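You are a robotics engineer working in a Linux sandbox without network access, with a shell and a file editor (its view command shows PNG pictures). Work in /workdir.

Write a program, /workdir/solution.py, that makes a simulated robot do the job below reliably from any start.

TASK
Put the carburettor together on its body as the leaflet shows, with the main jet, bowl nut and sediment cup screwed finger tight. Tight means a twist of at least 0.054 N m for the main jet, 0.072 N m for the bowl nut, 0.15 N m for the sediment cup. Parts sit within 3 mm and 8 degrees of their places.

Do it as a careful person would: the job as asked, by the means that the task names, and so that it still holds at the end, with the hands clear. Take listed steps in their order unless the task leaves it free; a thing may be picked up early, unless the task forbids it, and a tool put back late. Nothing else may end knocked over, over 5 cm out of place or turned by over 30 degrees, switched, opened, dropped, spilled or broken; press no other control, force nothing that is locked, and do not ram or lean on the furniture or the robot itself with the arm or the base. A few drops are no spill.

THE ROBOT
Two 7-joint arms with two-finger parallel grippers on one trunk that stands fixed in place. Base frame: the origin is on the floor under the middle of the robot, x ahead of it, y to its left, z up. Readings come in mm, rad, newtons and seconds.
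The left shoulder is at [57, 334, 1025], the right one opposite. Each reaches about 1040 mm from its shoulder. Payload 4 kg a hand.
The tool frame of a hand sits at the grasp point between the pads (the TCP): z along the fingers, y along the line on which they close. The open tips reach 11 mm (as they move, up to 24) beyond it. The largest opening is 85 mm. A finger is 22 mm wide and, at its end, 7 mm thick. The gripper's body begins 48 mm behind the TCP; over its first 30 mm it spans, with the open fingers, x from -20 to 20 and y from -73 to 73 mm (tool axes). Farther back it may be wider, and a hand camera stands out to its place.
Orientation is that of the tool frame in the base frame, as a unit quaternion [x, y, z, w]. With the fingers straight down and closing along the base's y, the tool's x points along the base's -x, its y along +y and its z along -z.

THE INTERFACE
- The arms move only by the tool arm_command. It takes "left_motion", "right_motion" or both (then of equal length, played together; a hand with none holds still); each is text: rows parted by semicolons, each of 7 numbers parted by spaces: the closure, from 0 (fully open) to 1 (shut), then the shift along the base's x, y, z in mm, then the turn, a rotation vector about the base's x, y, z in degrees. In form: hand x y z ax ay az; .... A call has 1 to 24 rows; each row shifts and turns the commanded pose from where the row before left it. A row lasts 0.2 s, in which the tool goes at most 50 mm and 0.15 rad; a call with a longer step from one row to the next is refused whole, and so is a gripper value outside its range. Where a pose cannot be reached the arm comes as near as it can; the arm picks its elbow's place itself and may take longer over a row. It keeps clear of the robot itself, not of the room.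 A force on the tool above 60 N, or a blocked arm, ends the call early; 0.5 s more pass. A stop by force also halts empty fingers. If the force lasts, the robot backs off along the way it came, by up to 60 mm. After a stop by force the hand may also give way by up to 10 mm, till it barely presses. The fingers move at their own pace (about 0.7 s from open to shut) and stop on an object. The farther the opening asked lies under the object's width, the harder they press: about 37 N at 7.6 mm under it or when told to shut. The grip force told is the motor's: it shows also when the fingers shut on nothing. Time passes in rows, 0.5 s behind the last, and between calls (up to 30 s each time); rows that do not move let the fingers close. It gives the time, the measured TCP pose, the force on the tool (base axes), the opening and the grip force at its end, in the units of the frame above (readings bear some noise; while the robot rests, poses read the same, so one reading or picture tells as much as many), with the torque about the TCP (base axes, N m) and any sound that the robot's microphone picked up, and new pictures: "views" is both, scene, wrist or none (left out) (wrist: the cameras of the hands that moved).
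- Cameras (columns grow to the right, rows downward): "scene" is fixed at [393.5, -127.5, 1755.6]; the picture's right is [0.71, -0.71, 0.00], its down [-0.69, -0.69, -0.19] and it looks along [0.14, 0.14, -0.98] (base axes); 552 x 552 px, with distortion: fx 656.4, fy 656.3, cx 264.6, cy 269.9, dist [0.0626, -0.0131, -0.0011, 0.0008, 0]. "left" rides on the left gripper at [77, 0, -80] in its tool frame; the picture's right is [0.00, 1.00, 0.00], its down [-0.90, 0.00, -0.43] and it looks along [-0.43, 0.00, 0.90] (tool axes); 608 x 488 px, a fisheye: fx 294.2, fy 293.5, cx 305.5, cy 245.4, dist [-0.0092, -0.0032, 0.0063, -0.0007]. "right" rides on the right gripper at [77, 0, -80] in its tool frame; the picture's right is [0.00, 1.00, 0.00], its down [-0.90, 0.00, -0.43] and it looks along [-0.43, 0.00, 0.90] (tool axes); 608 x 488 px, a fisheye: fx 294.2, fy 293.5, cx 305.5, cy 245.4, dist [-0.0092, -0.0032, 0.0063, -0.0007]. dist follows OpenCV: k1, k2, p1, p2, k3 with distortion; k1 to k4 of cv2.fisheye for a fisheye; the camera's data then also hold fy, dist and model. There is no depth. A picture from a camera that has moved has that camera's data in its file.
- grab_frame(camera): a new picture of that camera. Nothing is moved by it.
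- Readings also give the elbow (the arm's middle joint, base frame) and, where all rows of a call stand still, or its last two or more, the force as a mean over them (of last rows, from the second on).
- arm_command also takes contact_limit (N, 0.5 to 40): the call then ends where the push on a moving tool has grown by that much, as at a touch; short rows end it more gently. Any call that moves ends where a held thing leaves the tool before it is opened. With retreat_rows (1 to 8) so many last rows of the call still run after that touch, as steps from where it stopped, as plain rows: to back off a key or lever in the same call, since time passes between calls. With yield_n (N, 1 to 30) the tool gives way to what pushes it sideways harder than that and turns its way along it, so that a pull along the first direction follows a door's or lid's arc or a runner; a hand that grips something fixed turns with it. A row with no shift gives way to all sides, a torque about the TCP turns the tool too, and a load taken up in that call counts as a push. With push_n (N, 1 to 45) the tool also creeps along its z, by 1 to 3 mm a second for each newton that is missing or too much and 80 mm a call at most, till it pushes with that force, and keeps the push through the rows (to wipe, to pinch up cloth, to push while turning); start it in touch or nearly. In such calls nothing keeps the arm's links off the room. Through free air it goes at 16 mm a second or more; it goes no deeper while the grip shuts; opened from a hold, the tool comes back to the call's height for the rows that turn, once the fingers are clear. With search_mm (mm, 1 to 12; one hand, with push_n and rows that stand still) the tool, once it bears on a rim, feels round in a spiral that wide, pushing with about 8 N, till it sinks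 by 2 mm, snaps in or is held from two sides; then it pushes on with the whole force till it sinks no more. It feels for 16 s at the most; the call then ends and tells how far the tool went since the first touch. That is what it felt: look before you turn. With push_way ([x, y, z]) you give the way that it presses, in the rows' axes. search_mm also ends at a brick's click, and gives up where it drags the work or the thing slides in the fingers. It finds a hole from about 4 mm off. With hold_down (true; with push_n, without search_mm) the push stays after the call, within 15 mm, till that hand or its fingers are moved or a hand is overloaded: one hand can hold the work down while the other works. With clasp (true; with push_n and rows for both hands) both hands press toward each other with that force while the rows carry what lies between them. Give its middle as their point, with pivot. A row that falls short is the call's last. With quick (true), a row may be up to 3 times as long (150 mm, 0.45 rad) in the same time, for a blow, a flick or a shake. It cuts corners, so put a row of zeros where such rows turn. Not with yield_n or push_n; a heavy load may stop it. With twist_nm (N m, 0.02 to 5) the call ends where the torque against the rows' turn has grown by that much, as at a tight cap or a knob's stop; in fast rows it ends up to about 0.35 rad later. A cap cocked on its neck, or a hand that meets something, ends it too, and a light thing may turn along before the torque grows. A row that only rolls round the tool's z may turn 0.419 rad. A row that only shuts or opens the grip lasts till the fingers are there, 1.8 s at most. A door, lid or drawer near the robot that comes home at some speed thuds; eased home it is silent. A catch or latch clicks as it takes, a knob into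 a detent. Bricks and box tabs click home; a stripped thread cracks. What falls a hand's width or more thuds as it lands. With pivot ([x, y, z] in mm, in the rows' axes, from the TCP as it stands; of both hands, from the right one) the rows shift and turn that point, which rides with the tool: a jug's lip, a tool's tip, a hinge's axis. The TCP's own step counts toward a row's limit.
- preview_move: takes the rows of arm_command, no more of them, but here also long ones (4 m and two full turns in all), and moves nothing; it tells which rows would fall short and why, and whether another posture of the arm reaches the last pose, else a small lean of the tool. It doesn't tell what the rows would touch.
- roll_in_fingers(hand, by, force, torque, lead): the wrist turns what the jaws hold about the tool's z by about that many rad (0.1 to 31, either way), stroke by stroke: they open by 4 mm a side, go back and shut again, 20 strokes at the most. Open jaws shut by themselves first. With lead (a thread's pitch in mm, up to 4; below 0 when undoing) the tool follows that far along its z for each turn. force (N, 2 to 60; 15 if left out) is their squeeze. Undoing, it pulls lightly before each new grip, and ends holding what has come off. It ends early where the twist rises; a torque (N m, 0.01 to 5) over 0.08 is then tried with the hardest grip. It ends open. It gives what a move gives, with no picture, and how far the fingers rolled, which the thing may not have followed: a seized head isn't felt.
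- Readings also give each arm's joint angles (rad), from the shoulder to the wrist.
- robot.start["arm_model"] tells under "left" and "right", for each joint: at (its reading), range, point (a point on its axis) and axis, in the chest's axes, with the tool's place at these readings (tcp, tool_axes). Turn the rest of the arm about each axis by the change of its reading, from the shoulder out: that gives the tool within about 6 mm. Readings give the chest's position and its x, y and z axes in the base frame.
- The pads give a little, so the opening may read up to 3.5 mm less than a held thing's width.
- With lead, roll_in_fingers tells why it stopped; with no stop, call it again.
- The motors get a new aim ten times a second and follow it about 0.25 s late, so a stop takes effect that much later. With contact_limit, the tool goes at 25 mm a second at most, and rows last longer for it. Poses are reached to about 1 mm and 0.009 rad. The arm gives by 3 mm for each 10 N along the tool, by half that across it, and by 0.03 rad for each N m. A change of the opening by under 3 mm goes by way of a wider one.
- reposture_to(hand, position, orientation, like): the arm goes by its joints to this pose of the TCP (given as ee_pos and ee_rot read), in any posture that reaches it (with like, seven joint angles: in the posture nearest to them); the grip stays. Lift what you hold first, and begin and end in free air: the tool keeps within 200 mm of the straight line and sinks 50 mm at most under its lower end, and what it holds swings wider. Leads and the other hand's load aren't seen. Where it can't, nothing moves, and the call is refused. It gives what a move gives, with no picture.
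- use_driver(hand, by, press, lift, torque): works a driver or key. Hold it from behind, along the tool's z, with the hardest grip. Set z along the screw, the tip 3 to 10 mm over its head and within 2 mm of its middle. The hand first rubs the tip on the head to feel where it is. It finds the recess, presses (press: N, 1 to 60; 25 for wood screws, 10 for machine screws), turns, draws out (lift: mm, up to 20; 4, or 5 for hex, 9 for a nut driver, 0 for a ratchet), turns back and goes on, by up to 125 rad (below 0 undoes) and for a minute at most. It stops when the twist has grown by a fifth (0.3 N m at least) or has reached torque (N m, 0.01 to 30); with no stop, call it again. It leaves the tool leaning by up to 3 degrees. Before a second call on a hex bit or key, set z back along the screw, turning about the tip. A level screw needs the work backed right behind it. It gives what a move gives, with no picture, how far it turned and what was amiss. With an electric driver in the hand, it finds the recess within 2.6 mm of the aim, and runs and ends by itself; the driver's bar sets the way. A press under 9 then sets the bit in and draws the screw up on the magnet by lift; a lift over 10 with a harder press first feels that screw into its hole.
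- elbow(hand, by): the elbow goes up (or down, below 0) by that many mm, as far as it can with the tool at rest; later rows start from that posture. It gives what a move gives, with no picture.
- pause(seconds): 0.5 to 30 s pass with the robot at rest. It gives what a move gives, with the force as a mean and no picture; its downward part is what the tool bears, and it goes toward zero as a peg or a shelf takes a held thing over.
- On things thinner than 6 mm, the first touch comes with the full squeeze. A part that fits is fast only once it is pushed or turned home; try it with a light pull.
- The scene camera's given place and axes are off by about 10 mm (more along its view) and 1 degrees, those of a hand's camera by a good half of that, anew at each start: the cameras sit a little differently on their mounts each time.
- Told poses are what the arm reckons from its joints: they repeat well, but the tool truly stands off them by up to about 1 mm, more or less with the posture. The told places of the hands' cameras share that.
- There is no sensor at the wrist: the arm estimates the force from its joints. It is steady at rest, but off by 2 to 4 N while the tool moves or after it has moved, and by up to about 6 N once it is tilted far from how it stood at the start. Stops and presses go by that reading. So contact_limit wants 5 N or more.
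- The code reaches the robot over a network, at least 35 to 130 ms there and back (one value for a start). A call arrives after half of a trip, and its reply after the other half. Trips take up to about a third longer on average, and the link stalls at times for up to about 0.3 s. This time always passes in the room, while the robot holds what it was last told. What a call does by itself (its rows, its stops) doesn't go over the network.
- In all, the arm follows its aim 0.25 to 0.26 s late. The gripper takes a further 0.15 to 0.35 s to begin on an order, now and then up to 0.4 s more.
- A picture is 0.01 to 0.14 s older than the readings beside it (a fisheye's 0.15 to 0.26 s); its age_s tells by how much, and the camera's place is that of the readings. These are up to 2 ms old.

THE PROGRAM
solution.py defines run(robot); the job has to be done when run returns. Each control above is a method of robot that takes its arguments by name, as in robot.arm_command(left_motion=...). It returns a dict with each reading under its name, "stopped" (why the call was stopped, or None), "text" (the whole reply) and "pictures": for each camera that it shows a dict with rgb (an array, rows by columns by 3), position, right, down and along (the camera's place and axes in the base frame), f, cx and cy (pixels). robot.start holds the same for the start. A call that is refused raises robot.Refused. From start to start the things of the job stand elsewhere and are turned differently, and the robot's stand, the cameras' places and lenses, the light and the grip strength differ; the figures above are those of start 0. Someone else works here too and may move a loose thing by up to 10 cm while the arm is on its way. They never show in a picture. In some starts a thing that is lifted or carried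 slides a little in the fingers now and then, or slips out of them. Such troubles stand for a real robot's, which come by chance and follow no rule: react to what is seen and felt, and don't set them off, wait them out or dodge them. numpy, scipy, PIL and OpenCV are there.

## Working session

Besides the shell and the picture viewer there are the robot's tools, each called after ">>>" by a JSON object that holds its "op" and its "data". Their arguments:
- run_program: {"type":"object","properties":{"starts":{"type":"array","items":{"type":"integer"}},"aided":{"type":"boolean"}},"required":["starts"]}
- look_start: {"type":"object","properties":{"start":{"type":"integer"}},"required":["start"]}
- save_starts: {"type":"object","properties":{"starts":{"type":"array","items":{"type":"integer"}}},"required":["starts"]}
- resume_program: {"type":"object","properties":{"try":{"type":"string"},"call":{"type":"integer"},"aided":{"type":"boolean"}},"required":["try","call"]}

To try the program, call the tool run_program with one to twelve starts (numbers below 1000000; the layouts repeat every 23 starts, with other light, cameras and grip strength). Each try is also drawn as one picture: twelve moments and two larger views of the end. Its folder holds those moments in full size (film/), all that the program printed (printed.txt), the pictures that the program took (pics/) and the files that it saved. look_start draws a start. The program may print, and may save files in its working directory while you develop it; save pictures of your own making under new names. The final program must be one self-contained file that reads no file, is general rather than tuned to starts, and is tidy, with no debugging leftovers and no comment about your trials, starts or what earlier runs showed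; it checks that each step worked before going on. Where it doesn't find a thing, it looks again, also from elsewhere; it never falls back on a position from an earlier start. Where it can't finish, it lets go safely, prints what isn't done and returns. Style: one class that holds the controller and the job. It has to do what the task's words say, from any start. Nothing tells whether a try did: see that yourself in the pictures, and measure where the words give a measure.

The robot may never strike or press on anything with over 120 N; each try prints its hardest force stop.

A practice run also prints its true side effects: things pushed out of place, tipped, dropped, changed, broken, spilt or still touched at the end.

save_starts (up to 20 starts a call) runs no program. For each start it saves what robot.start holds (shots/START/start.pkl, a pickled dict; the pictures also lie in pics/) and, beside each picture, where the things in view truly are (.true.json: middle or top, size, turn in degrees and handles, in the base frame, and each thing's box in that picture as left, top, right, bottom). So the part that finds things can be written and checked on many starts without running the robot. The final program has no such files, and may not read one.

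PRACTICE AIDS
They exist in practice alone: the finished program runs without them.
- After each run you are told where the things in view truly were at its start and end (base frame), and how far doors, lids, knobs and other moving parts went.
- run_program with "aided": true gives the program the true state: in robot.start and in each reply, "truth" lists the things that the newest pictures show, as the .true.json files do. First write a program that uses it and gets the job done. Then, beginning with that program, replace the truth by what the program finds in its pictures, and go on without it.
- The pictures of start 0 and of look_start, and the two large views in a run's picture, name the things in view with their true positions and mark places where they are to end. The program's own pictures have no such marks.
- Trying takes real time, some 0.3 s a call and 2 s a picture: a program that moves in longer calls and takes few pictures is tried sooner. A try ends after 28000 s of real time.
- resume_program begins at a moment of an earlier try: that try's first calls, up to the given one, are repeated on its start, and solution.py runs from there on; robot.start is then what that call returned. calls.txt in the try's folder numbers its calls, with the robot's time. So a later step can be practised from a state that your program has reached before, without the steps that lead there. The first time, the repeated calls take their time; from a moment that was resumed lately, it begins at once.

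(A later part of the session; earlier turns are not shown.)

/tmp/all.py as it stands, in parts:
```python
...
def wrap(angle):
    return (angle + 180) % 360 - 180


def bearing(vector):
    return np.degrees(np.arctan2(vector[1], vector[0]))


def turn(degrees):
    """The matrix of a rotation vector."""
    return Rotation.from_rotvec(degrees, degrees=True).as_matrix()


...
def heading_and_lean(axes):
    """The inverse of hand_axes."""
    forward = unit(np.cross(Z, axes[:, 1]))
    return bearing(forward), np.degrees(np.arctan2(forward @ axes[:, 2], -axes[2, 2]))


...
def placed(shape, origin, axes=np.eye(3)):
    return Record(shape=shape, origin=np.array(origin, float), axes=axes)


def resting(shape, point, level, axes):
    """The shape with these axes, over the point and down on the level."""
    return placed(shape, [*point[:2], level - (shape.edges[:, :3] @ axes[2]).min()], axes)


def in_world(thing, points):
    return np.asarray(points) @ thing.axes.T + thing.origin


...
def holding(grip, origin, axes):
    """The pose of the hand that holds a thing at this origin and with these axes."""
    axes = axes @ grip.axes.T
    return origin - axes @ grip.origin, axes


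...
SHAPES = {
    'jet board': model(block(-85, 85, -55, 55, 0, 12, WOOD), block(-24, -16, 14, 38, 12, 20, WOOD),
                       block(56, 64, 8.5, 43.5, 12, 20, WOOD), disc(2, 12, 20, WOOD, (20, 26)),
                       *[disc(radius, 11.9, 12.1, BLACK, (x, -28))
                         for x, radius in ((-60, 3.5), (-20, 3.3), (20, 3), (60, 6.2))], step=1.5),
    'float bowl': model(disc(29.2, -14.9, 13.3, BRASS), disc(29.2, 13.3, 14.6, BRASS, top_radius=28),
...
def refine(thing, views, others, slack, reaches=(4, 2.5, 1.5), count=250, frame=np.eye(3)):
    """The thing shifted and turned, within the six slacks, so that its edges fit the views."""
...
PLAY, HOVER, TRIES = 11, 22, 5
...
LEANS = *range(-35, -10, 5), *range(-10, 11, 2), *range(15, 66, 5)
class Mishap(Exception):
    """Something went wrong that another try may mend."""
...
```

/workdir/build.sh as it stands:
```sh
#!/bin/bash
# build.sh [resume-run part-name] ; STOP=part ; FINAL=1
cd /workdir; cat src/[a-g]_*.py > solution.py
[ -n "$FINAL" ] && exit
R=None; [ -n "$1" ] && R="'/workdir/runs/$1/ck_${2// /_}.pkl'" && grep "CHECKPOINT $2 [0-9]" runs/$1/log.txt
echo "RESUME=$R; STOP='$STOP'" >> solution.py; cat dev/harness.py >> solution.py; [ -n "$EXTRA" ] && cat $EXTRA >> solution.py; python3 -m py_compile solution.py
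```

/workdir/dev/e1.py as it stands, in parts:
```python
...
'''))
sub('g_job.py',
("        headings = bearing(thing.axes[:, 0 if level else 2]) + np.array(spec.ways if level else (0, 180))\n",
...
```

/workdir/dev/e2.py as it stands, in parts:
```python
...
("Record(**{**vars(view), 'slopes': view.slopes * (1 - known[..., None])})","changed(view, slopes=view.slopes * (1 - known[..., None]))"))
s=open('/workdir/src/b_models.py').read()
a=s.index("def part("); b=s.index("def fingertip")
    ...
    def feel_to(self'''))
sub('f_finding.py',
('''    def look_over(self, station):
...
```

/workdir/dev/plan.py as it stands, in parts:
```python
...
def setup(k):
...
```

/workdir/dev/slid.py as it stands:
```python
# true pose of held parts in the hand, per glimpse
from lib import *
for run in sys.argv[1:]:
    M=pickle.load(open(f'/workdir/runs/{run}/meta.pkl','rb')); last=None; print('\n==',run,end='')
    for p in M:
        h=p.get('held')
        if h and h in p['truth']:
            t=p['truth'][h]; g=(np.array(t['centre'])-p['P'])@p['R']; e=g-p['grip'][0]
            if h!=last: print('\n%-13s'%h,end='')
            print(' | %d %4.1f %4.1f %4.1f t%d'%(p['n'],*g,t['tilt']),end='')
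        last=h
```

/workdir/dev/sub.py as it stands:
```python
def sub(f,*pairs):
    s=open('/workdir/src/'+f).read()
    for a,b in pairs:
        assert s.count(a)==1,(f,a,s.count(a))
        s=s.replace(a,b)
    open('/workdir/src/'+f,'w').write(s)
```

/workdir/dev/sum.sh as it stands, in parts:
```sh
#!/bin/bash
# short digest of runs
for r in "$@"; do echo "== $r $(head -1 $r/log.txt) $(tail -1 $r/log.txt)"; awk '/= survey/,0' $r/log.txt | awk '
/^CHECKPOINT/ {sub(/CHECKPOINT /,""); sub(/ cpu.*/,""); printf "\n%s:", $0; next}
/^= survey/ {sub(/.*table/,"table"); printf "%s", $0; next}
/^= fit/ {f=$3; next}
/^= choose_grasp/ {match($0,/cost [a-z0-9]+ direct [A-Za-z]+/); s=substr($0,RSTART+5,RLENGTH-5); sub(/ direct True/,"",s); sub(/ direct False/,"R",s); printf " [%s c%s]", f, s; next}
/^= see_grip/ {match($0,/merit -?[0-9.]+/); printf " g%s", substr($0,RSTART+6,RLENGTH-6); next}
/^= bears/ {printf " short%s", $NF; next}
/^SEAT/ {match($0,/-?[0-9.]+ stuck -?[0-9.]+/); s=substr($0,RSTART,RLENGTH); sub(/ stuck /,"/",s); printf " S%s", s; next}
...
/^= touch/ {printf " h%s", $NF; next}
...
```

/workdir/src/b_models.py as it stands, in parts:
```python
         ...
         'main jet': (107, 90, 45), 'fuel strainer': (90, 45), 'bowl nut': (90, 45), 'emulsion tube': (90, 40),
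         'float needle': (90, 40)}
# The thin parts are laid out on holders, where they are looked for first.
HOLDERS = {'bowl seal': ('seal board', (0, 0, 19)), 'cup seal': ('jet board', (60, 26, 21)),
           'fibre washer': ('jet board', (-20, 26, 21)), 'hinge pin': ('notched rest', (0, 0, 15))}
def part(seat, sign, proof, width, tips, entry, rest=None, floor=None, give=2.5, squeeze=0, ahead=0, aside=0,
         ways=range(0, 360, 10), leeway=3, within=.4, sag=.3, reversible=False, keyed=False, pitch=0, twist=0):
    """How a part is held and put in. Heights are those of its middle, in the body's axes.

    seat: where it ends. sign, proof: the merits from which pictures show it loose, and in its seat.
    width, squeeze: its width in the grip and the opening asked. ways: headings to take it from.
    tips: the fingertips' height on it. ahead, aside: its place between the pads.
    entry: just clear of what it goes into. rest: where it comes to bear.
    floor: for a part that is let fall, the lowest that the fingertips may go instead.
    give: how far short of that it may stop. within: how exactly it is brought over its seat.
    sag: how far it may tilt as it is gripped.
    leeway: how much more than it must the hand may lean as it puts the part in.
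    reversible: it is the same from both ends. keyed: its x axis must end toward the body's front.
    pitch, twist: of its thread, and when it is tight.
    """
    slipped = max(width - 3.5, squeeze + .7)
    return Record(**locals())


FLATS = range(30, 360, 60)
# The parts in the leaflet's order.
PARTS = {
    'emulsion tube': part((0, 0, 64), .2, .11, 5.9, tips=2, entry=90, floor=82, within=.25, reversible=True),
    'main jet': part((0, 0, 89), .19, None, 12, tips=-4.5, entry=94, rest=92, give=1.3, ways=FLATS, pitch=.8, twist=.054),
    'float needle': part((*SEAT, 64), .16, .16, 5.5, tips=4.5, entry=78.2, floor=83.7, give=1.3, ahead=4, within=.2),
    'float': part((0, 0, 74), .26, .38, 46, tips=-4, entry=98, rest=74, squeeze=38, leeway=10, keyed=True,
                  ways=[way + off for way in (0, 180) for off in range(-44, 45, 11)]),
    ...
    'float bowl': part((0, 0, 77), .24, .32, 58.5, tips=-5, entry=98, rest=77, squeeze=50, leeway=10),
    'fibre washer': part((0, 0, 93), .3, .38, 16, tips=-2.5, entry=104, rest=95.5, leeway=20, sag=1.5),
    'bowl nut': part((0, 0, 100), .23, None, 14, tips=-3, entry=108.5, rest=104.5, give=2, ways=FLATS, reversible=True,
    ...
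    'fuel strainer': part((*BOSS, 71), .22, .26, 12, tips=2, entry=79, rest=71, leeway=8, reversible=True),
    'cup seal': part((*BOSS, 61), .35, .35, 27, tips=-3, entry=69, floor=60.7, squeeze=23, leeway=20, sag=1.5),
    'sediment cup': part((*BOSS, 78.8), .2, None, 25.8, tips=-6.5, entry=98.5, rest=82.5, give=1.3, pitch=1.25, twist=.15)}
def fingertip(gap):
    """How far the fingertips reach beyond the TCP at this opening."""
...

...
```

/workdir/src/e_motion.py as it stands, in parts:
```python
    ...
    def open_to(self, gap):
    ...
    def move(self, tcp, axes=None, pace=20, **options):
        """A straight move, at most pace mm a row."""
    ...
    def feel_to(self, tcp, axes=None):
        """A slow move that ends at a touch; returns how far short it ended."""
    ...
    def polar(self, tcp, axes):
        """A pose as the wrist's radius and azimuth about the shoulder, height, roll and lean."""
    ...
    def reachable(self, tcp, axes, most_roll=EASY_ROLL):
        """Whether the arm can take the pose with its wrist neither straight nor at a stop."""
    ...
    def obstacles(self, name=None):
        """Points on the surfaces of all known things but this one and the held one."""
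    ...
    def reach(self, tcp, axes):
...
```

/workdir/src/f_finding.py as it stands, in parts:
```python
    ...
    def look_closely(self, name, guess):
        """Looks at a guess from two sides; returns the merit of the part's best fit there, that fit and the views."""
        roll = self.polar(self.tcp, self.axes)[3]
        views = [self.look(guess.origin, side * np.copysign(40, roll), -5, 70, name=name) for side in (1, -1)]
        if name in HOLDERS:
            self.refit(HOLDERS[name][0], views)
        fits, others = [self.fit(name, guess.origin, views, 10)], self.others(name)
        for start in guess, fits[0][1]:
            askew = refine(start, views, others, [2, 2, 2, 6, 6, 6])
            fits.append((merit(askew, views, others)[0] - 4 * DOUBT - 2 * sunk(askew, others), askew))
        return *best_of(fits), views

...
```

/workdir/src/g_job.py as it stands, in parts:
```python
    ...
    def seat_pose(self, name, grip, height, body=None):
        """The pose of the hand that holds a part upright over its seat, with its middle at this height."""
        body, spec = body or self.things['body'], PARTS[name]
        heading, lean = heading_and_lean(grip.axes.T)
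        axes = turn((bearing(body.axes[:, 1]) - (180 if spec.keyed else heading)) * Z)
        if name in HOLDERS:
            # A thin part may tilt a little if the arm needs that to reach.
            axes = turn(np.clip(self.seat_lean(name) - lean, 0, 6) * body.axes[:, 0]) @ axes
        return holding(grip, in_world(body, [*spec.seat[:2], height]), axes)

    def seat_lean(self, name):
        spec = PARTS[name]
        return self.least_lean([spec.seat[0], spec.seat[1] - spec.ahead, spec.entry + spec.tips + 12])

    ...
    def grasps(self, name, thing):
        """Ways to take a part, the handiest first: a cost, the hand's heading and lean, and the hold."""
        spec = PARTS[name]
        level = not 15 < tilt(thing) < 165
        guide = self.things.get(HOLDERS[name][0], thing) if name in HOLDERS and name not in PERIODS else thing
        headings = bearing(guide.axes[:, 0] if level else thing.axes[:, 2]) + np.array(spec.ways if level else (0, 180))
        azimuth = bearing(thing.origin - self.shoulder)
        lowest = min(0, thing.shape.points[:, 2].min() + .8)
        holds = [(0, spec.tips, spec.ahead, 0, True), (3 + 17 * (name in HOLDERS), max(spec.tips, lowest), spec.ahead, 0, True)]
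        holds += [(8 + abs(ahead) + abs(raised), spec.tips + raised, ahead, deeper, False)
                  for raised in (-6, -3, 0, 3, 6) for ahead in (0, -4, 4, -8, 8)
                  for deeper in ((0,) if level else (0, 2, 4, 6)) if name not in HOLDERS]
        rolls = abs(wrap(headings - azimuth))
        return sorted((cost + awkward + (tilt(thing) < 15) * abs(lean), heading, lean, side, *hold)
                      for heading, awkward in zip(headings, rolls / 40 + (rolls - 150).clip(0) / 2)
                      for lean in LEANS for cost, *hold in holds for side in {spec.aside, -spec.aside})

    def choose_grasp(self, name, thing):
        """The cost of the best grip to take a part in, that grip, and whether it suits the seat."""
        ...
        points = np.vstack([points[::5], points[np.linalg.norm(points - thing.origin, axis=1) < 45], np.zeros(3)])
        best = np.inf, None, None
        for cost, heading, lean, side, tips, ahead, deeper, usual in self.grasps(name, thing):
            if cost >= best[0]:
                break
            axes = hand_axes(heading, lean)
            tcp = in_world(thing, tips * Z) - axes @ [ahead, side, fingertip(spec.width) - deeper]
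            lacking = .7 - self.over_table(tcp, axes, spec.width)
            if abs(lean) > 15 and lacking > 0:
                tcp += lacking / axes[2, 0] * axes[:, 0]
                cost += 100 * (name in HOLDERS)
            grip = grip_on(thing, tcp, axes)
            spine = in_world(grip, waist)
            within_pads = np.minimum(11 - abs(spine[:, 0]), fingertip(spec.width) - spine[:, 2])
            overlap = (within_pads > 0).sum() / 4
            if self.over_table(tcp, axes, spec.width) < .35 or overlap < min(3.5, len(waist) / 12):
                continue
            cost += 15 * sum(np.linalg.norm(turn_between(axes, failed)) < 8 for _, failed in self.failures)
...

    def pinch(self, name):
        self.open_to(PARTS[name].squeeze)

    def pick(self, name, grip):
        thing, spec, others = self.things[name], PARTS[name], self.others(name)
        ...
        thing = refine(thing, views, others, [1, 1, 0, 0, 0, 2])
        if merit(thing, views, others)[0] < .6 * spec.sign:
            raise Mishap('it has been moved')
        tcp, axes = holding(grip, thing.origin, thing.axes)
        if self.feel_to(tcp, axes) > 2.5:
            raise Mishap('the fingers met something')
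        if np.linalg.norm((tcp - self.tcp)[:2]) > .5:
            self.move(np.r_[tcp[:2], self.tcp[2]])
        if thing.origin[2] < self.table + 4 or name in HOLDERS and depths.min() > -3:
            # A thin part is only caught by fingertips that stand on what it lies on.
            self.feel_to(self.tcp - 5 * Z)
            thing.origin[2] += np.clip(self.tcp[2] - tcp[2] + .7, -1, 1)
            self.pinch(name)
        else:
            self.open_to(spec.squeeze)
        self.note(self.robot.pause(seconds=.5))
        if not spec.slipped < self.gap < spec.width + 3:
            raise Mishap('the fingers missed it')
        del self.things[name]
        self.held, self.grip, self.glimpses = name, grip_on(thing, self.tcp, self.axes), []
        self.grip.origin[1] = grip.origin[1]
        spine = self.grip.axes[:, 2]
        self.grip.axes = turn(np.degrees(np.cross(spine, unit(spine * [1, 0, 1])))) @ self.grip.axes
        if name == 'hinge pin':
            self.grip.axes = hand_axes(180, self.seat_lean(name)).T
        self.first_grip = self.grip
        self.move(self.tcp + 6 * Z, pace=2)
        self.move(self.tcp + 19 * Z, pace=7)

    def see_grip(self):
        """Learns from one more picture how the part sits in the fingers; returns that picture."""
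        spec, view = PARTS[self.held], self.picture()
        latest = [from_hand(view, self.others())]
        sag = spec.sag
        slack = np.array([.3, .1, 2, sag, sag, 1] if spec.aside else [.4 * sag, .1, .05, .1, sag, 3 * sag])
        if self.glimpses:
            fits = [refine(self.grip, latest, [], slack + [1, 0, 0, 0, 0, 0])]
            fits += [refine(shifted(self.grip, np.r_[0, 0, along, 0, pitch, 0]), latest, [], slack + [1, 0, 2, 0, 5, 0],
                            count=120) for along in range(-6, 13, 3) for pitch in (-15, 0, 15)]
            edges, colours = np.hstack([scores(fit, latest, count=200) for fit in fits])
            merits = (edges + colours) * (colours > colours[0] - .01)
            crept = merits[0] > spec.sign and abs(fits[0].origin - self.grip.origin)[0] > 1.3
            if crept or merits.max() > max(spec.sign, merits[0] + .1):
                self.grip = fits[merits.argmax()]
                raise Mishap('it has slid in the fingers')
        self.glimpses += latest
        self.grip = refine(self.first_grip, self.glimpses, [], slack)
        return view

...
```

```bash
cd /workdir/dev && python3 slid.py 034_start3 034_start5 034_start19 034_start17 034_start6 | cut -c1-260
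```

```text
== 034_start3
emulsion tube | 75 -1.3  0.0 26.7 t1 | 78 -0.9 -0.0 27.2 t1 | 81 -1.3 -0.1 26.5 t1
main jet      | 114 -0.6  1.4 20.0 t0 | 117 -1.8  0.3 20.0 t0 | 120 -1.7  0.8 20.0 t0
float needle  | 159  1.5  0.6 29.4 t1 | 162  1.5  0.8 29.7 t1 | 165  1.5  0.1 30.5 t1
float         | 197  0.6  0.5 18.6 t0 | 201 -1.2  0.2 18.5 t0 | 204 -1.4 -0.2 18.7 t0
hinge pin     | 234  4.8 -0.8 21.8 t15 | 237  5.3  0.3 21.6 t15
hinge pin     | 262  4.2 -0.6 23.1 t45 | 265  4.8  0.2 23.2 t45 | 268  4.5 -0.0 22.7 t45
bowl seal     | 297  0.8 28.1 20.8 t2 | 300 -0.5 27.5 20.8 t2 | 303 -1.1 27.4 20.5 t1
float bowl    | 335  0.3  0.4 13.1 t0
float bowl    | 359 -0.8  1.0 14.3 t0 | 362 -1.1  0.1 14.2 t0 | 365 -0.4  0.7 14.4 t0
fibre washer  | 394 -1.1  0.6 22.5 t3 | 397 -1.6  0.3 23.3 t3 | 400 -1.3 -0.2 23.3 t3
bowl nut      | 440 -1.4 -0.1 21.9 t0 | 443 -0.9 -0.4 21.2 t1 | 446 -1.1 -0.2 22.3 t0
fuel strainer | 500 -2.1 -0.4 26.8 t0 | 503 -1.6  0.7 27.6 t1 | 506 -1.7 -0.2 26.8 t0
cup seal      | 548 -0.1  1.1 20.9 t0 | 551 -0.6  0.4 21.6 t1 | 554 -0.7  0.5 21.0 t1
sediment cup  | 594  0.5  0.9 16.7 t0
sediment cup  | 617 -1.1  0.4 18.7 t0 | 620 -1.0 -0.2 17.9 t0 | 623 -0.8 -0.2 18.2 t0
== 034_start5
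emulsion tube | 74  0.9  0.3 25.8 t0 | 77  1.0  0.2 26.1 t0 | 80  1.3 -0.2 26.2 t1
main jet      | 107  1.3 -0.4 19.1 t0
main jet      | 131  0.9 -0.5 19.6 t0 | 134  0.8 -0.1 19.6 t0 | 137  1.3 -0.0 19.5 t0
float needle  | 185  4.2 -0.8 28.2 t2 | 188  5.1 -0.3 28.0 t2 | 191  4.1 -0.6 27.7 t2
float         | 224  0.3  0.0 16.1 t0 | 227  0.3 -0.6 16.8 t0 | 230  0.3 -0.4 16.4 t0 | 235  0.4 -0.3 16.7 t0
hinge pin     | 265  5.7 -0.0 19.6 t15 | 268  6.6 -0.5 19.6 t15
hinge pin     | 294  5.6 -0.3 22.0 t15 | 297  5.0  0.3 22.6 t15 | 300  5.6 -0.3 22.5 t15
bowl seal     | 349  0.3 -26.5 19.7 t1
bowl seal     | 393 -0.4 -27.6 20.9 t2
bowl seal     | 419  0.0 -26.9 22.0 t1
bowl seal     | 453  0.0 27.2 21.0 t3 | 456 -0.3 27.2 20.9 t3 | 459 -0.6 26.5 21.2 t2
float bowl    | 489  1.0 -0.1 12.8 t0
float bowl    | 513 -0.6 -0.0 13.5 t0 | 516 -0.3 -0.7 13.5 t0 | 519 -0.4 -0.6 13.5 t0
fibre washer  | 550 -0.1 -0.1 21.3 t0 | 553  0.6 -0.0 21.5 t0 | 556  0.8 -0.3 21.6 t0
bowl nut      | 588  1.2 -0.4 21.7 t0 | 591  0.6  0.4 21.1 t0 | 594  1.2 -0.5 21.5 t0
fuel strainer | 660 -0.1  0.4 25.4 t0 | 663 -0.4  0.0 25.7 t0 | 666 -0.4 -0.1 26.2 t0
cup seal      | 699 -0.2  0.2 19.9 t1 | 702 -0.0  0.2 19.5 t1 | 705  0.5 -0.1 19.5 t1
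sediment cup  | 741  2.2  0.1 18.6 t0
sediment cup  | 764  0.4 -0.2 17.7 t0 | 767  0.1 -0.3 19.5 t0 | 770 -0.2 -0.0 19.9 t0 | 775  0.4 -0.2 19.9 t0 | 780  0.1 -0.6 19.5 t0
== 034_start19
emulsion tube | 76  0.3  0.6 26.0 t1 | 79  0.8  0.4 26.0 t1 | 82  0.2  0.2 25.7 t1
main jet      | 115  1.3  0.2 19.3 t1 | 118  0.5  0.3 19.2 t1 | 121  0.2  0.5 19.7 t1
float needle  | 165  3.5 -0.2 27.2 t3 | 168  4.4  0.0 28.1 t3 | 171  5.2 -0.1 28.0 t3
float         | 205  0.5  0.2 17.7 t0 | 208  0.0  0.4 16.8 t0 | 211  1.0  0.7 17.3 t1 | 216  0.1  0.0 17.3 t4
hinge pin     | 245  7.9  0.7 20.8 t15 | 248  8.1  0.5 20.1 t14
hinge pin     | 273  5.5  0.4 22.2 t15 | 276  6.6  0.3 22.2 t16 | 279  6.7  0.3 21.7 t15
bowl seal     | 368 -0.0 -26.1 22.4 t1
== 034_start17
emulsion tube | 75  1.1  0.6 24.4 t1 | 78  1.0  0.1 25.0 t1 | 81  1.1  0.0 24.7 t1
main jet      | 112  0.2 -0.5 18.8 t1 | 115 -0.0  0.2 18.2 t1 | 118 -0.1  0.2 18.1 t1
float needle  | 157  3.7  0.3 27.6 t0 | 160  4.3 -0.0 27.3 t1 | 163  4.0  0.8 27.1 t1
float         | 204 -0.7 -0.6 16.9 t0 | 207 -1.9 -0.6 16.9 t1
float         | 232 -1.0 -0.3 16.0 t0 | 235 -1.6 -0.3 16.8 t0 | 238 -1.2 -0.3 16.5 t0
hinge pin     | 274  4.6  0.2 18.5 t15 | 277  4.7 -0.1 18.6 t15 | 280  4.6  0.3 18.6 t15
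bowl seal     | 310 -0.2 -26.9 19.7 t1 | 313 -0.3 -26.8 18.9 t1 | 316 -0.5 -27.4 19.6 t1
float bowl    | 363 -0.9 -0.2 12.7 t0 | 366 -0.1 -0.4 12.8 t0 | 369 -0.0 -0.3 12.9 t0 | 388  0.1  0.4 12.6 t0
fibre washer  | 423  1.0  0.3 20.3 t2 | 426 -0.3 -0.0 18.9 t2
== 034_start6
emulsion tube | 94  0.4 -0.9 26.7 t1
emulsion tube | 118  0.1  0.4 26.2 t1 | 121  0.6  0.8 26.5 t1 | 124  0.7  0.2 26.3 t1
main jet      | 150 -0.3  0.1 19.5 t0 | 153  0.4  0.1 19.4 t0 | 156 -0.3  0.4 19.4 t0
float needle  | 203  3.2  0.5 29.4 t0 | 206  3.9  0.9 29.5 t0 | 209  3.2  0.6 29.6 t0
float         | 242 -0.1 -0.0 17.0 t0 | 245 -0.7  0.3 17.3 t1 | 248 -0.6  0.6 17.5 t0
hinge pin     | 282  5.4  0.5 21.2 t15 | 285  5.1  0.6 20.7 t15 | 288  4.8  0.5 20.9 t15
bowl seal     | 413 -0.2 27.2 21.1 t4 | 416 -1.3 27.5 20.7 t4
```

```bash
cd /workdir && dev/sum.sh runs/034_start5 runs/034_start6 runs/034_start17 runs/034_start19 | cut -c1-420
```

```text
== runs/034_start5 BEGIN 03:22:08 END cpu 253 real 2561
table 739.96 missing []
emulsion tube 55: [0.39 c0] g0.25 g0.16 g0.15 STrue
main jet 87: [0.31 c57R] g0.19 [0.32 c1] g0.24 g0.14 g0.18 roll:True T:True h-0.10
float needle 164: [0.37 c0] g0.30 g0.24 g0.11 S0.27/0.20
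float 204: [0.52 c2] g0.53 g0.49 g0.50 short8.2 g0.51 S0.52/0.52
hinge pin 245: [0.22 c0] g0.25 !!hinge pin: it has slid in the fingers!! [0.35 c5] g0.33 g0.30 g0.32 S0.20/0.21
bowl seal 311: [0.63 c19] <#326 stopped in row 1 (right hand): the held thing left the tool;> !!bowl seal: the fingers missed it!! [0.53 c14] g0.56 !!bowl seal: the arm did not get there!! [0.70 c3] <#370 stopped in row 1 (right hand): the held thing left the tool;> !!bowl seal: the fingers missed it!! [0.72 c3] g0.59 !!bowl seal: the arm did not get there!! [0.72 c4] g0.62 !!bowl seal: the arm did not get there!! !!
float bowl 469: [0.44 c55R] g0.44 [0.43 c0] g0.32 g0.30 g0.31 S0.43/0.43
fibre washer 531: [0.54 c1] g0.47 g0.33 g0.33 S0.54/0.53
bowl nut 568: [0.41 c2] g0.29 g0.34 g0.32 roll:True T:True h-0.30
fuel strainer 640: [0.35 c0] g0.31 g0.28 g0.27 S0.36/0.38
cup seal 680: [0.58 c0] g0.56 g0.49 g0.45 S0.46/0.44
sediment cup 721: [0.48 c65R] g0.38 [0.38 c0] g0.28 g0.11 g0.09 short2.8 g0.11 short2.9 !!sediment cup: it has slid in the fingers!!
== runs/034_start6 BEGIN 03:22:58 END cpu 308 real 1590
table 740.16 missing []
emulsion tube 57: [0.20 c15] !!emulsion tube: it has been moved!! [0.23 c59R] g0.10 [0.41 c0] g0.24 g0.27 g0.31 STrue
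main jet 131: [0.34 c1] g0.24 g0.25 g0.23 roll:True T:True h0.40
float needle 183: [0.39 c0] g0.41 g0.34 g0.15 S0.25/0.25
float 222: [0.50 c0] g0.47 g0.49 g0.51 S0.48/0.48
hinge pin 262: [0.29 c1] g0.40 g0.40 g0.44 short0.6 S0.20/0.21
bowl seal 298: [0.60 c20] !!bowl seal: the fingers missed it!! [0.61 c20] !!bowl seal: it slipped out of the fingers!! [0.62 c19] <#353 stopped in row 4 (right hand): the held thing left the tool;> !!bowl seal: it slipped out of the fingers!! [0.54 c19] <#373 stopped in row 4 (right hand): the held thing left the tool;> !!bowl seal: it slipped out of the fingers!! [0.52 c19] !!bowl seal: the fingers missed it!! [0.60
== runs/034_start17 BEGIN 03:22:11 END cpu 253 real 1723
table 739.36 missing []
emulsion tube 55: [0.36 c0] g0.22 g0.18 g0.18 STrue
main jet 93: [0.33 c0] g0.24 g0.20 g0.19 roll:True T:True h0.50
float needle 137: [0.31 c0] g0.31 g0.23 g0.08 S0.26/0.21
float 175: o [0.51 c1] g0.41 !!float: it has slid in the fingers!! [0.51 c2] g0.51 g0.51 g0.50 S0.51/0.50
hinge pin 254: [0.27 c0] g0.36 g0.34 g0.36 S0.23/0.23
bowl seal 291: [0.67 c17] g0.58 g0.55 g0.54 S0.36/0.38 S0.40/0.40 !!bowl seal: it is not in its seat!! S0.52/0.48
float bowl 343: [0.48 c5] g0.43 g0.38 g0.37 short6.5 g0.41 short0.5 S0.43/0.44
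fibre washer 404: [0.57 c3] g0.46 !!fibre washer: it has slid in the fingers!! [0.65 c3] !!fibre washer: the fingers missed it!! <#449 stopped in row 3 (right hand): the held thing left the tool;> [0.63 c5] !!fibre washer: the fingers missed it!! <#467 stopped in row 4 (right hand): the held thing left the tool;> [0.63 c5] !!fibre washer: the fingers missed it!! <#486 stopped in row 4 (right hand): the held thing lef
== runs/034_start19 BEGIN 03:22:58 END cpu 804 real 2541
table 739.96 missing []
emulsion tube 56: [0.35 c0] g0.25 g0.20 g0.21 STrue
main jet 96: [0.33 c1] g0.23 g0.23 g0.23 roll:True T:True h0.10
float needle 145: [0.28 c2] g0.25 g0.29 g0.12 S0.20/0.23
float 185: [0.47 c0] g0.49 g0.48 g0.49 short6.8 g0.43 S0.49/0.48
hinge pin 226: [0.25 c0] g0.30 !!hinge pin: it has slid in the fingers!! [0.32 c5] g0.50 g0.37 g0.38 S0.15/0.21
bowl seal 291: [0.64 c19] !!bowl seal: the fingers missed it!! [0.64 c19] <#326 stopped in row 1 (right hand): the held thing left the tool;> !!bowl seal: the fingers missed it!! [0.50 c19] !!bowl seal: the fingers missed it!! [0.53 c18] g0.63 <#369 stopped in row 13 (right hand): the held thing left the tool> !!bowl seal: it slipped out of the fingers!! S0.09/0.16 S0.12/0.17 o o o o o o o o o o o o o o o o o o o o o
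```

```bash
cd /workdir && for r in runs/03[1-4]_*; do grep -B3 -H "slipped out\|has slid\|been moved" $r/log.txt | grep -v "^--" | sed -E 's/runs\///; s/\/log.txt//; s/ +/ /g' | grep -v "bowl seal\|pause" | grep -B1 "slipped out\|has slid\|been moved" | grep -v "^--" | cut -c1-190; done
```

```text
031_start2-= SLID [ 4.4 0. 23.53] [ 0. -0.] hinge pin at [536.97 -14.19 775.07] tilt 0 | err [-1. -2.2 -3.9] true tilt 15
031_start2:hinge pin: it has slid in the fingers
031_start2-= SLID [ 0.04 0.2 20.11] [24.3 -0.1] cup seal at [727.08 -12.59 811.85] tilt 21 | err [ 0.1 -0.6 -1.1] true tilt 21
031_start2:cup seal: it has slid in the fingers
031_start2- #585 1185 arm_c 14 [ 597.7 -102.2 839.1] [38.3 -0. ] F [0.7 1.4 0.4] Tz 0.08 g 22.9 0.1 heard: thud | stopped in row 9 (right hand): the held thing left the tool; the commanded p
031_start2:cup seal: it slipped out of the fingers
032_start15-= SLID [-0.43 0.05 29.57] [-21.6 -0.1] emulsion tube at [ 456.15 -105.17 833.87] tilt 20 | err [-0.9 -0.2 -4.1] true tilt 2
032_start15:emulsion tube: it has slid in the fingers
032_start15- #303 630 arm_c 1 [ 581.8 -418.4 799.7] [-91.5 0.1] F [0.6 1.1 2.7] Tz 0.05 g 22.8 0.1 
032_start15:main jet: it has been moved
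032_start16- #525 1098 arm_c 24 [ 418.6 -906.9 826.9] [-33.3 22.6] F [0.8 0.2 1.3] Tz 0.09 g 0.0 24.7 stopped in row 17 (right hand): the held thing left the tool; the commanded pose is now 
032_start16:bowl nut: it slipped out of the fingers
032_start16-= SLID [-0.68 0.31 19.8 ] [-0.9 0.1] bowl nut at [ 453.48 -454.76 870.91] tilt 0 | err [-0.5 0.2 -1.1] true tilt 0
032_start16:bowl nut: it has slid in the fingers
033_start1-= SLID [ 5.27 -0. 22.68] [-13.4 -0.1] hinge pin at [701.17 -84.9 842.5 ] tilt 13 | err [-0.8 -0.9 -3.5] true tilt 15
033_start1:hinge pin: it has slid in the fingers
033_start17- #70 137 arm_c 14 [679.3 -36.3 883.7] [44.8 0.2] F [-2.4 1.1 0.4] Tz 0.09 g 0.0 17.6 heard: thud | stopped in row 14 (right hand): the held thing left the tool; the commanded pos
033_start17:emulsion tube: it slipped out of the fingers
033_start17- #112 241 arm_c 24 [383.9 272.3 829.8] [19.6 0.2] F [-1.1 -0.4 0.8] Tz -0.04 g 0.0 17.2 stopped in row 18 (right hand): the held thing left the tool; the commanded pose is now th
033_start17:emulsion tube: it slipped out of the fingers
033_start17- #124 261 arm_c 10 [189.7 339.7 787.1] [23.7 6. ] F [-2.7 0.6 0.7] Tz -0.09 g 16.8 0.0 right hand out of reach, approached as far as the arm can: row 2 (row 2: the arm would meet
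033_start17:emulsion tube: it has been moved
033_start17- #163 328 arm_c 3 [380.8 272.6 791.8] [-15.2 -20. ] F [-1.4 0.7 1.4] Tz -0.01 g 0.0 15.0 
033_start17:emulsion tube: it slipped out of the fingers
033_start19- #212 447 arm_c 1 [ 296.1 -119. 791.4] [60.1 0.1] F [-0.1 -0.2 0.1] Tz 0.1 g 16.0 0.1 
033_start19:float needle: it has been moved
033_start19- #261 514 arm_c 1 [ 295. -106.5 791.3] [10.2 -0. ] F [ 0.2 0.3 -0.1] Tz 0.04 g 16.0 0.0 
033_start19:float needle: it has been moved
033_start5- #139 375 arm_c 1 [ 864.4 -111. 783. ] [53.8 45. ] F [-0.4 0.7 4.1] Tz 0.01 g 23.1 0.0 
033_start5:main jet: it has been moved
033_start5- #154 400 arm_c 1 [ 863.4 -111.5 775.8] [52.4 55.1] F [ 1.3 -2. 2.5] Tz 0.36 g 23.1 0.5 
033_start5:main jet: it has been moved
033_start5- #169 426 arm_c 1 [ 869.7 -105.1 789.8] [-125.6 -35.3] F [-0.6 -0.6 1.9] Tz -0.05 g 23.1 0.0 
033_start5:main jet: it has been moved
033_start5- #193 491 arm_c 1 [ 883.6 -117.8 783.4] [58.6 45.3] F [-1.8 -2.2 6.9] Tz 0.14 g 23.1 0.0 
033_start5:main jet: it has been moved
033_start5- #207 514 arm_c 1 [ 887.8 -111.1 788.6] [54.6 40.1] F [-1.6 -2.2 3.8] Tz 0.02 g 23.8 0.1 
033_start5:main jet: it has been moved
033_start5- #257 656 arm_c 1 [ 895.4 -116.9 780.5] [61.3 55.3] F [-0.3 -5.7 6. ] Tz 0.33 g 24.4 0.1 
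033_start5:main jet: it has been moved
033_start6- #62 132 arm_c 1 [ 461.9 -150.7 791. ] [179.8 1.8] F [-2. 0.4 0.3] Tz -0.04 g 16.9 0.1 
033_start6:emulsion tube: it has been moved
033_start6- #482 1430 arm_c 1 [ 335.5 -519.6 807.7] [-76.8 -35. ] F [0.4 3.1 1.9] Tz 0.18 g 16.6 0.1 
033_start6:emulsion tube: it has been moved
033_start8- #94 175 arm_c 1 [ 354.9 -526.7 805.5] [-27.1 0.1] F [0.6 0.7 0.5] Tz 0.24 g 22.8 0.2 
033_start8:main jet: it has been moved
033_start8- #108 209 arm_c 1 [ 354.9 -528. 805. ] [-23.7 -0.1] F [-0.4 1.3 0.3] Tz 0.18 g 22.8 0.0 
033_start8:main jet: it has been moved
034_start17-= SLID [-0.58 0.03 15.64] [-0.7 0. ] float at [679.1 -36. 862.26] tilt 1 | err [1.1 1. 1.3] true tilt 1
034_start17:float: it has slid in the fingers
034_start17-= SLID [-1.66 0.07 21.42] [ 1.3 -0. ] fibre washer at [678.08 -37.02 865.47] tilt 1 | err [-0.9 -1. -2.5] true tilt 2
034_start17:fibre washer: it has slid in the fingers
034_start19-= SLID [ 3.93 0. 25.8 ] [-0.2 0. ] hinge pin at [ 483.83 -154.53 841.32] tilt 0 | err [-4.2 0.5 -5.7] true tilt 14
034_start19:hinge pin: it has slid in the fingers
034_start3-= SLID [ 3.35 0. 25.65] [-15.5 -0.2] hinge pin at [664.37 -49.18 841.94] tilt 16 | err [-1.6 -1.2 -4.1] true tilt 15
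034_start3:hinge pin: it has slid in the fingers
034_start5-= SLID [ 4.83 -0. 22.76] [0. 0.] hinge pin at [664.98 -49.56 843.88] tilt 0 | err [-1. -1.6 -3.1] true tilt 15
034_start5:hinge pin: it has slid in the fingers
034_start5-= SLID [-0.27 0.03 20.54] [-1.4 -0. ] sediment cup at [726.17 -83.77 836.96] tilt 1 | err [ 0.2 -0.8 -1. ] true tilt 0
034_start5:sediment cup: it has slid in the fingers
034_start6- #69 144 arm_c 1 [ 464.8 -151.7 791.5] [177.4 5.9] F [-1. 0.7 2.3] Tz 0.05 g 16.9 0.0 
034_start6:emulsion tube: it has been moved
```

```bash
cd /workdir/dev && cat sub.py && cat > /tmp/e.py <<'EOF'
from sub import sub
sub('b_models.py',
("""         'float needle': (90, 40)}""","""         'float needle': (90, 40), 'fibre washer': (90, 20), 'cup seal': (90, 15)}"""),
("""leeway=3, within=.4, sag=.3, reversible=False, keyed=False, pitch=0, twist=0):""",
 """leeway=3, turns=(0,), within=.4, sag=.3, reversible=False, keyed=False, pitch=0, twist=0):"""),
("""    leeway: how much more than it must the hand may lean as it puts the part in.
""","""    leeway: how much more than it must the hand may lean as it puts the part in. turns: its headings then.
"""),
("""    'fibre washer': part((0, 0, 93), .3, .38, 16, tips=-2.5, entry=104, rest=95.5, leeway=20, sag=1.5),""",
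 """    'fibre washer': part((0, 0, 93), .3, .38, 16, tips=-2.5, entry=104, rest=95.5, squeeze=10, leeway=60, sag=1.5,
                         turns=(0, 45, -45, 90, -90), reversible=True),"""),
("""floor=60.7, squeeze=23, leeway=20, sag=1.5),""","""floor=60.7, squeeze=23, leeway=20, sag=1.5,
                     reversible=True),"""),
("""FLATS = range(30, 360, 60)
""","""FLATS = range(30, 360, 60)
RINGS = 'bowl seal', 'fibre washer', 'cup seal'
"""))
sub('f_finding.py',
("""            askew = refine(start, views, others, [2, 2, 2, 6, 6, 6])
""","""            askew = refine(start, views, others, [2, 2, 2, 6, 6, 6])
            askew.origin[2] = max(askew.origin[2], resting(askew.shape, askew.origin, self.table, askew.axes).origin[2])
"""))
sub('g_job.py',
("""        axes = turn((bearing(body.axes[:, 1]) - (180 if spec.keyed else heading)) * Z)
        if name in HOLDERS:
            # A thin part may tilt a little if the arm needs that to reach.
            axes = turn(np.clip(self.seat_lean(name) - lean, 0, 6) * body.axes[:, 0]) @ axes
        return holding(grip, in_world(body, [*spec.seat[:2], height]), axes)
""","""        axes = turn((bearing(body.axes[:, 1]) - (180 if spec.keyed else heading)) * Z)
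        if name in HOLDERS:
            # A thin part may tilt a little if the arm needs that to reach.
            axes = turn(np.clip(self.seat_lean(name) - lean, 0, 6) * body.axes[:, 0]) @ axes
        ways = [way for way in spec.turns if all(
            self.reachable(*holding(grip, in_world(body, [*spec.seat[:2], level]), turn(way * Z) @ axes))
            for level in (spec.seat[2], spec.entry + HOVER))] if lean > 30 else []
        return holding(grip, in_world(body, [*spec.seat[:2], height]), turn([*ways, 0][0] * Z) @ axes)
"""),
("""        holds = [(0, spec.tips, spec.ahead, 0, True), (3 + 17 * (name in HOLDERS), max(spec.tips, lowest), spec.ahead, 0, True)]
        holds += [(8 + abs(ahead) + abs(raised), spec.tips + raised, ahead, deeper, False)
""","""        holds = [(0, LEANS, spec.tips, spec.ahead, 0, True)]
        if name == 'fibre washer':
            # From a flat surface only the corners of leaning fingers can take it.
            holds.append((20, [lean for lean in LEANS if 45 <= lean <= 60], 0, -10.8, 0, True))
        else:
            holds.append((3 + 17 * (name in HOLDERS), LEANS, max(spec.tips, lowest), spec.ahead, 0, True))
        holds += [(8 + abs(ahead) + abs(raised), LEANS, spec.tips + raised, ahead, deeper, False)
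"""),
("""                      for lean in LEANS for cost, *hold in holds for side in {spec.aside, -spec.aside})""",
 """                      for cost, leans, *hold in holds for lean in leans for side in {spec.aside, -spec.aside})"""),
("""            if abs(lean) > 15 and lacking > 0:
""","""            if abs(lean) > 15 and lacking > .35:
"""),
("""    def pinch(self, name):
        self.open_to(PARTS[name].squeeze)

""",""),
("""        if thing.origin[2] < self.table + 4 or name in HOLDERS and depths.min() > -3:
            # A thin part is only caught by fingertips that stand on what it lies on.
            self.feel_to(self.tcp - 5 * Z)
            thing.origin[2] += np.clip(self.tcp[2] - tcp[2] + .7, -1, 1)
            self.pinch(name)
        else:
            self.open_to(spec.squeeze)
""","""        press = 0
        if thing.origin[2] < self.table + 4 or name in HOLDERS and in_world(grip, np.zeros(3))[2] > fingertip(spec.width) - 1:
            # A thin part is only caught by fingertips that stand on what it lies on.
            self.feel_to(self.tcp - 5 * Z)
            thing.origin[2] += np.clip(self.tcp[2] - tcp[2] + .7, -1, 1)
            if name in RINGS:
                press = 3
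                self.move(self.tcp - press * Z, pace=2)
        self.open_to(spec.squeeze)
"""),
("""        self.move(self.tcp + 6 * Z, pace=2)
        self.move(self.tcp + 19 * Z, pace=7)
""","""        self.move(self.tcp + (6 + press) * Z, pace=2)
        self.move(self.tcp + 19 * Z, pace=7)
"""),
("""            if crept or merits.max() > max(spec.sign, merits[0] + .1):
                self.grip = fits[merits.argmax()]
                raise Mishap('it has slid in the fingers')
""","""            if crept or merits.max() > max(spec.sign, merits[0] + .1) and self.held != 'hinge pin':
                self.grip = self.first_grip = fits[0 if crept else merits.argmax()]
                self.glimpses = []
                if self.held not in RINGS:
                    raise Mishap('it has slid in the fingers')
"""))
EOF
python3 /tmp/e.py 2>&1 | tail -3; cp /tmp/e.py ./e.py; python3 e.py; grep -n "RINGS" ../src/*.py | head
```

```text
def sub(f,*pairs):
    s=open('/workdir/src/'+f).read()
    for a,b in pairs:
        assert s.count(a)==1,(f,a,s.count(a))
        s=s.replace(a,b)
    open('/workdir/src/'+f,'w').write(s)
  File "/tmp/e.py", line 1, in <module>
    from sub import sub
ModuleNotFoundError: No module named 'sub'
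../src/b_models.py:83:RINGS = 'bowl seal', 'fibre washer', 'cup seal'
../src/g_job.py:120:            if name in RINGS:
../src/g_job.py:154:                if self.held not in RINGS:
```

```bash
cd /workdir/dev && sed -i 's/in_world(grip, np.zeros(3))\[2\] > fingertip/grip.origin[2] > fingertip/' ../src/g_job.py && cat > t1.py <<'EOF'
from plan import *
rng=np.random.default_rng(0)
for k in range(0,23,1):
    s=setup(k); o=[]; t0=time.time()
    for n in list(PARTS)[:7]: s.things.pop(n,None)
    n='fibre washer'
    for i in range(5):
        while 1:
            p=in_world(s.things['body'],[rng.uniform(-250,250),rng.uniform(-180,80),0]); t=resting(SHAPES[n],p,740,np.eye(3))
            if np.linalg.norm((s.obstacles(n)-t.origin)[:,:2],axis=1).min()>9: break
        if i==4: t=placed(SHAPES[n],in_world(s.things['body'],[15,0,92.6]))
        s.things[n]=t; c,g,d=s.choose_grasp(n,t)
        if g is None: o.append('FAIL'); continue
        P,R=holding(g,t.origin,t.axes); pl=s.polar(P,R); Q=s.seat_pose(n,g,110)
        o.append('%s c%.0f %.0f/%.0f>%.0f'%('' if d else 'R',c,pl[4],pl[3],wrap(heading_and_lean(Q[1])[0]-bearing(s.things['body'].axes[:,1]))))
    print('%2d'%k,' '.join('%18s'%x for x in o),'%.0fs'%(time.time()-t0))
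EOF
python3 t1.py
```

```text
 0        c66 45/48>0        c66 45/68>0        c66 45/45>0               FAIL          c2 2/-5>0 1s
 1        c66 45/54>0       c65 45/-27>0       c66 45/-81>0       c66 45/-66>0          c0 0/-2>0 0s
 2       c65 45/-12>0        c66 45/58>0               FAIL       c66 45/-49>0          c2 2/-3>0 1s
 3        c66 45/65>0       c66 45/-50>0       c66 45/-42>0        c66 45/66>0           c0 0/5>0 0s
 4               FAIL      c67 45/116>45               FAIL       c66 45/76>45           c0 0/4>0 2s
 5        c66 45/43>0        c66 45/49>0        c65 45/24>0        c66 45/58>0          c0 0/-4>0 0s
 6     c77 55/134>-45     c77 55/140>-45     c67 45/123>-45     c77 55/140>-45          c0 0/-3>0 1s
 7     c72 50/-131>45       c66 45/67>45      c68 45/146>45      c68 45/142>45          c0 0/-1>0 1s
 8       c66 45/75>45      c66 45/-63>45       c66 45/84>45      c67 45/105>45           c0 0/5>0 0s
 9     c67 45/-108>45      c66 45/-92>45      c67 45/104>45       c71 50/89>45          c0 0/-3>0 1s
10       c66 45/-37>0       c66 45/-42>0       c66 45/-46>0       c66 45/-62>0          c0 0/-4>0 0s
11               FAIL       c66 45/80>45      c67 45/126>45               FAIL           c0 0/3>0 2s
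12        c66 45/34>0        c66 45/52>0        c66 45/34>0        c66 45/69>0          c0 0/-2>0 0s
13        c66 45/47>0        c66 45/44>0        c66 45/35>0       c65 45/-25>0          c0 0/-0>0 0s
14        c66 45/67>0        c66 45/65>0        c66 45/57>0        c66 45/42>0           c0 0/0>0 0s
15     c67 45/112>-45     c67 45/103>-45               FAIL    c67 45/-123>-45           c0 0/0>0 2s
16       c66 45/91>45      c72 45/137>45     c67 45/-118>45      c67 45/110>45          c0 0/-1>0 1s
17        c67 45/84>0        c66 45/51>0       c66 45/-36>0        c65 45/18>0           c0 0/1>0 1s
18       c66 45/67>45      c68 45/-89>45     c66 45/-101>45     c70 45/-159>45          c0 0/-5>0 1s
19     c66 45/-59>-45     c67 45/109>-45    c67 45/-124>-45     c67 45/118>-45          c0 0/-3>0 1s
20      c94 55/168>45       c67 45/98>45               FAIL      c68 45/153>45          c0 0/-1>0 3s
21     c67 45/-126>45       c66 45/84>45     c67 45/-137>45       c66 45/85>45          c0 0/-0>0 1s
22               FAIL               FAIL       c66 45/-42>0               FAIL           c0 0/1>0 3s
```

```bash
cd /workdir && sed -i 's/^MAXM=6/MAXM=9/' dev/harness.py && ./build.sh
```

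```text
(no output)
```

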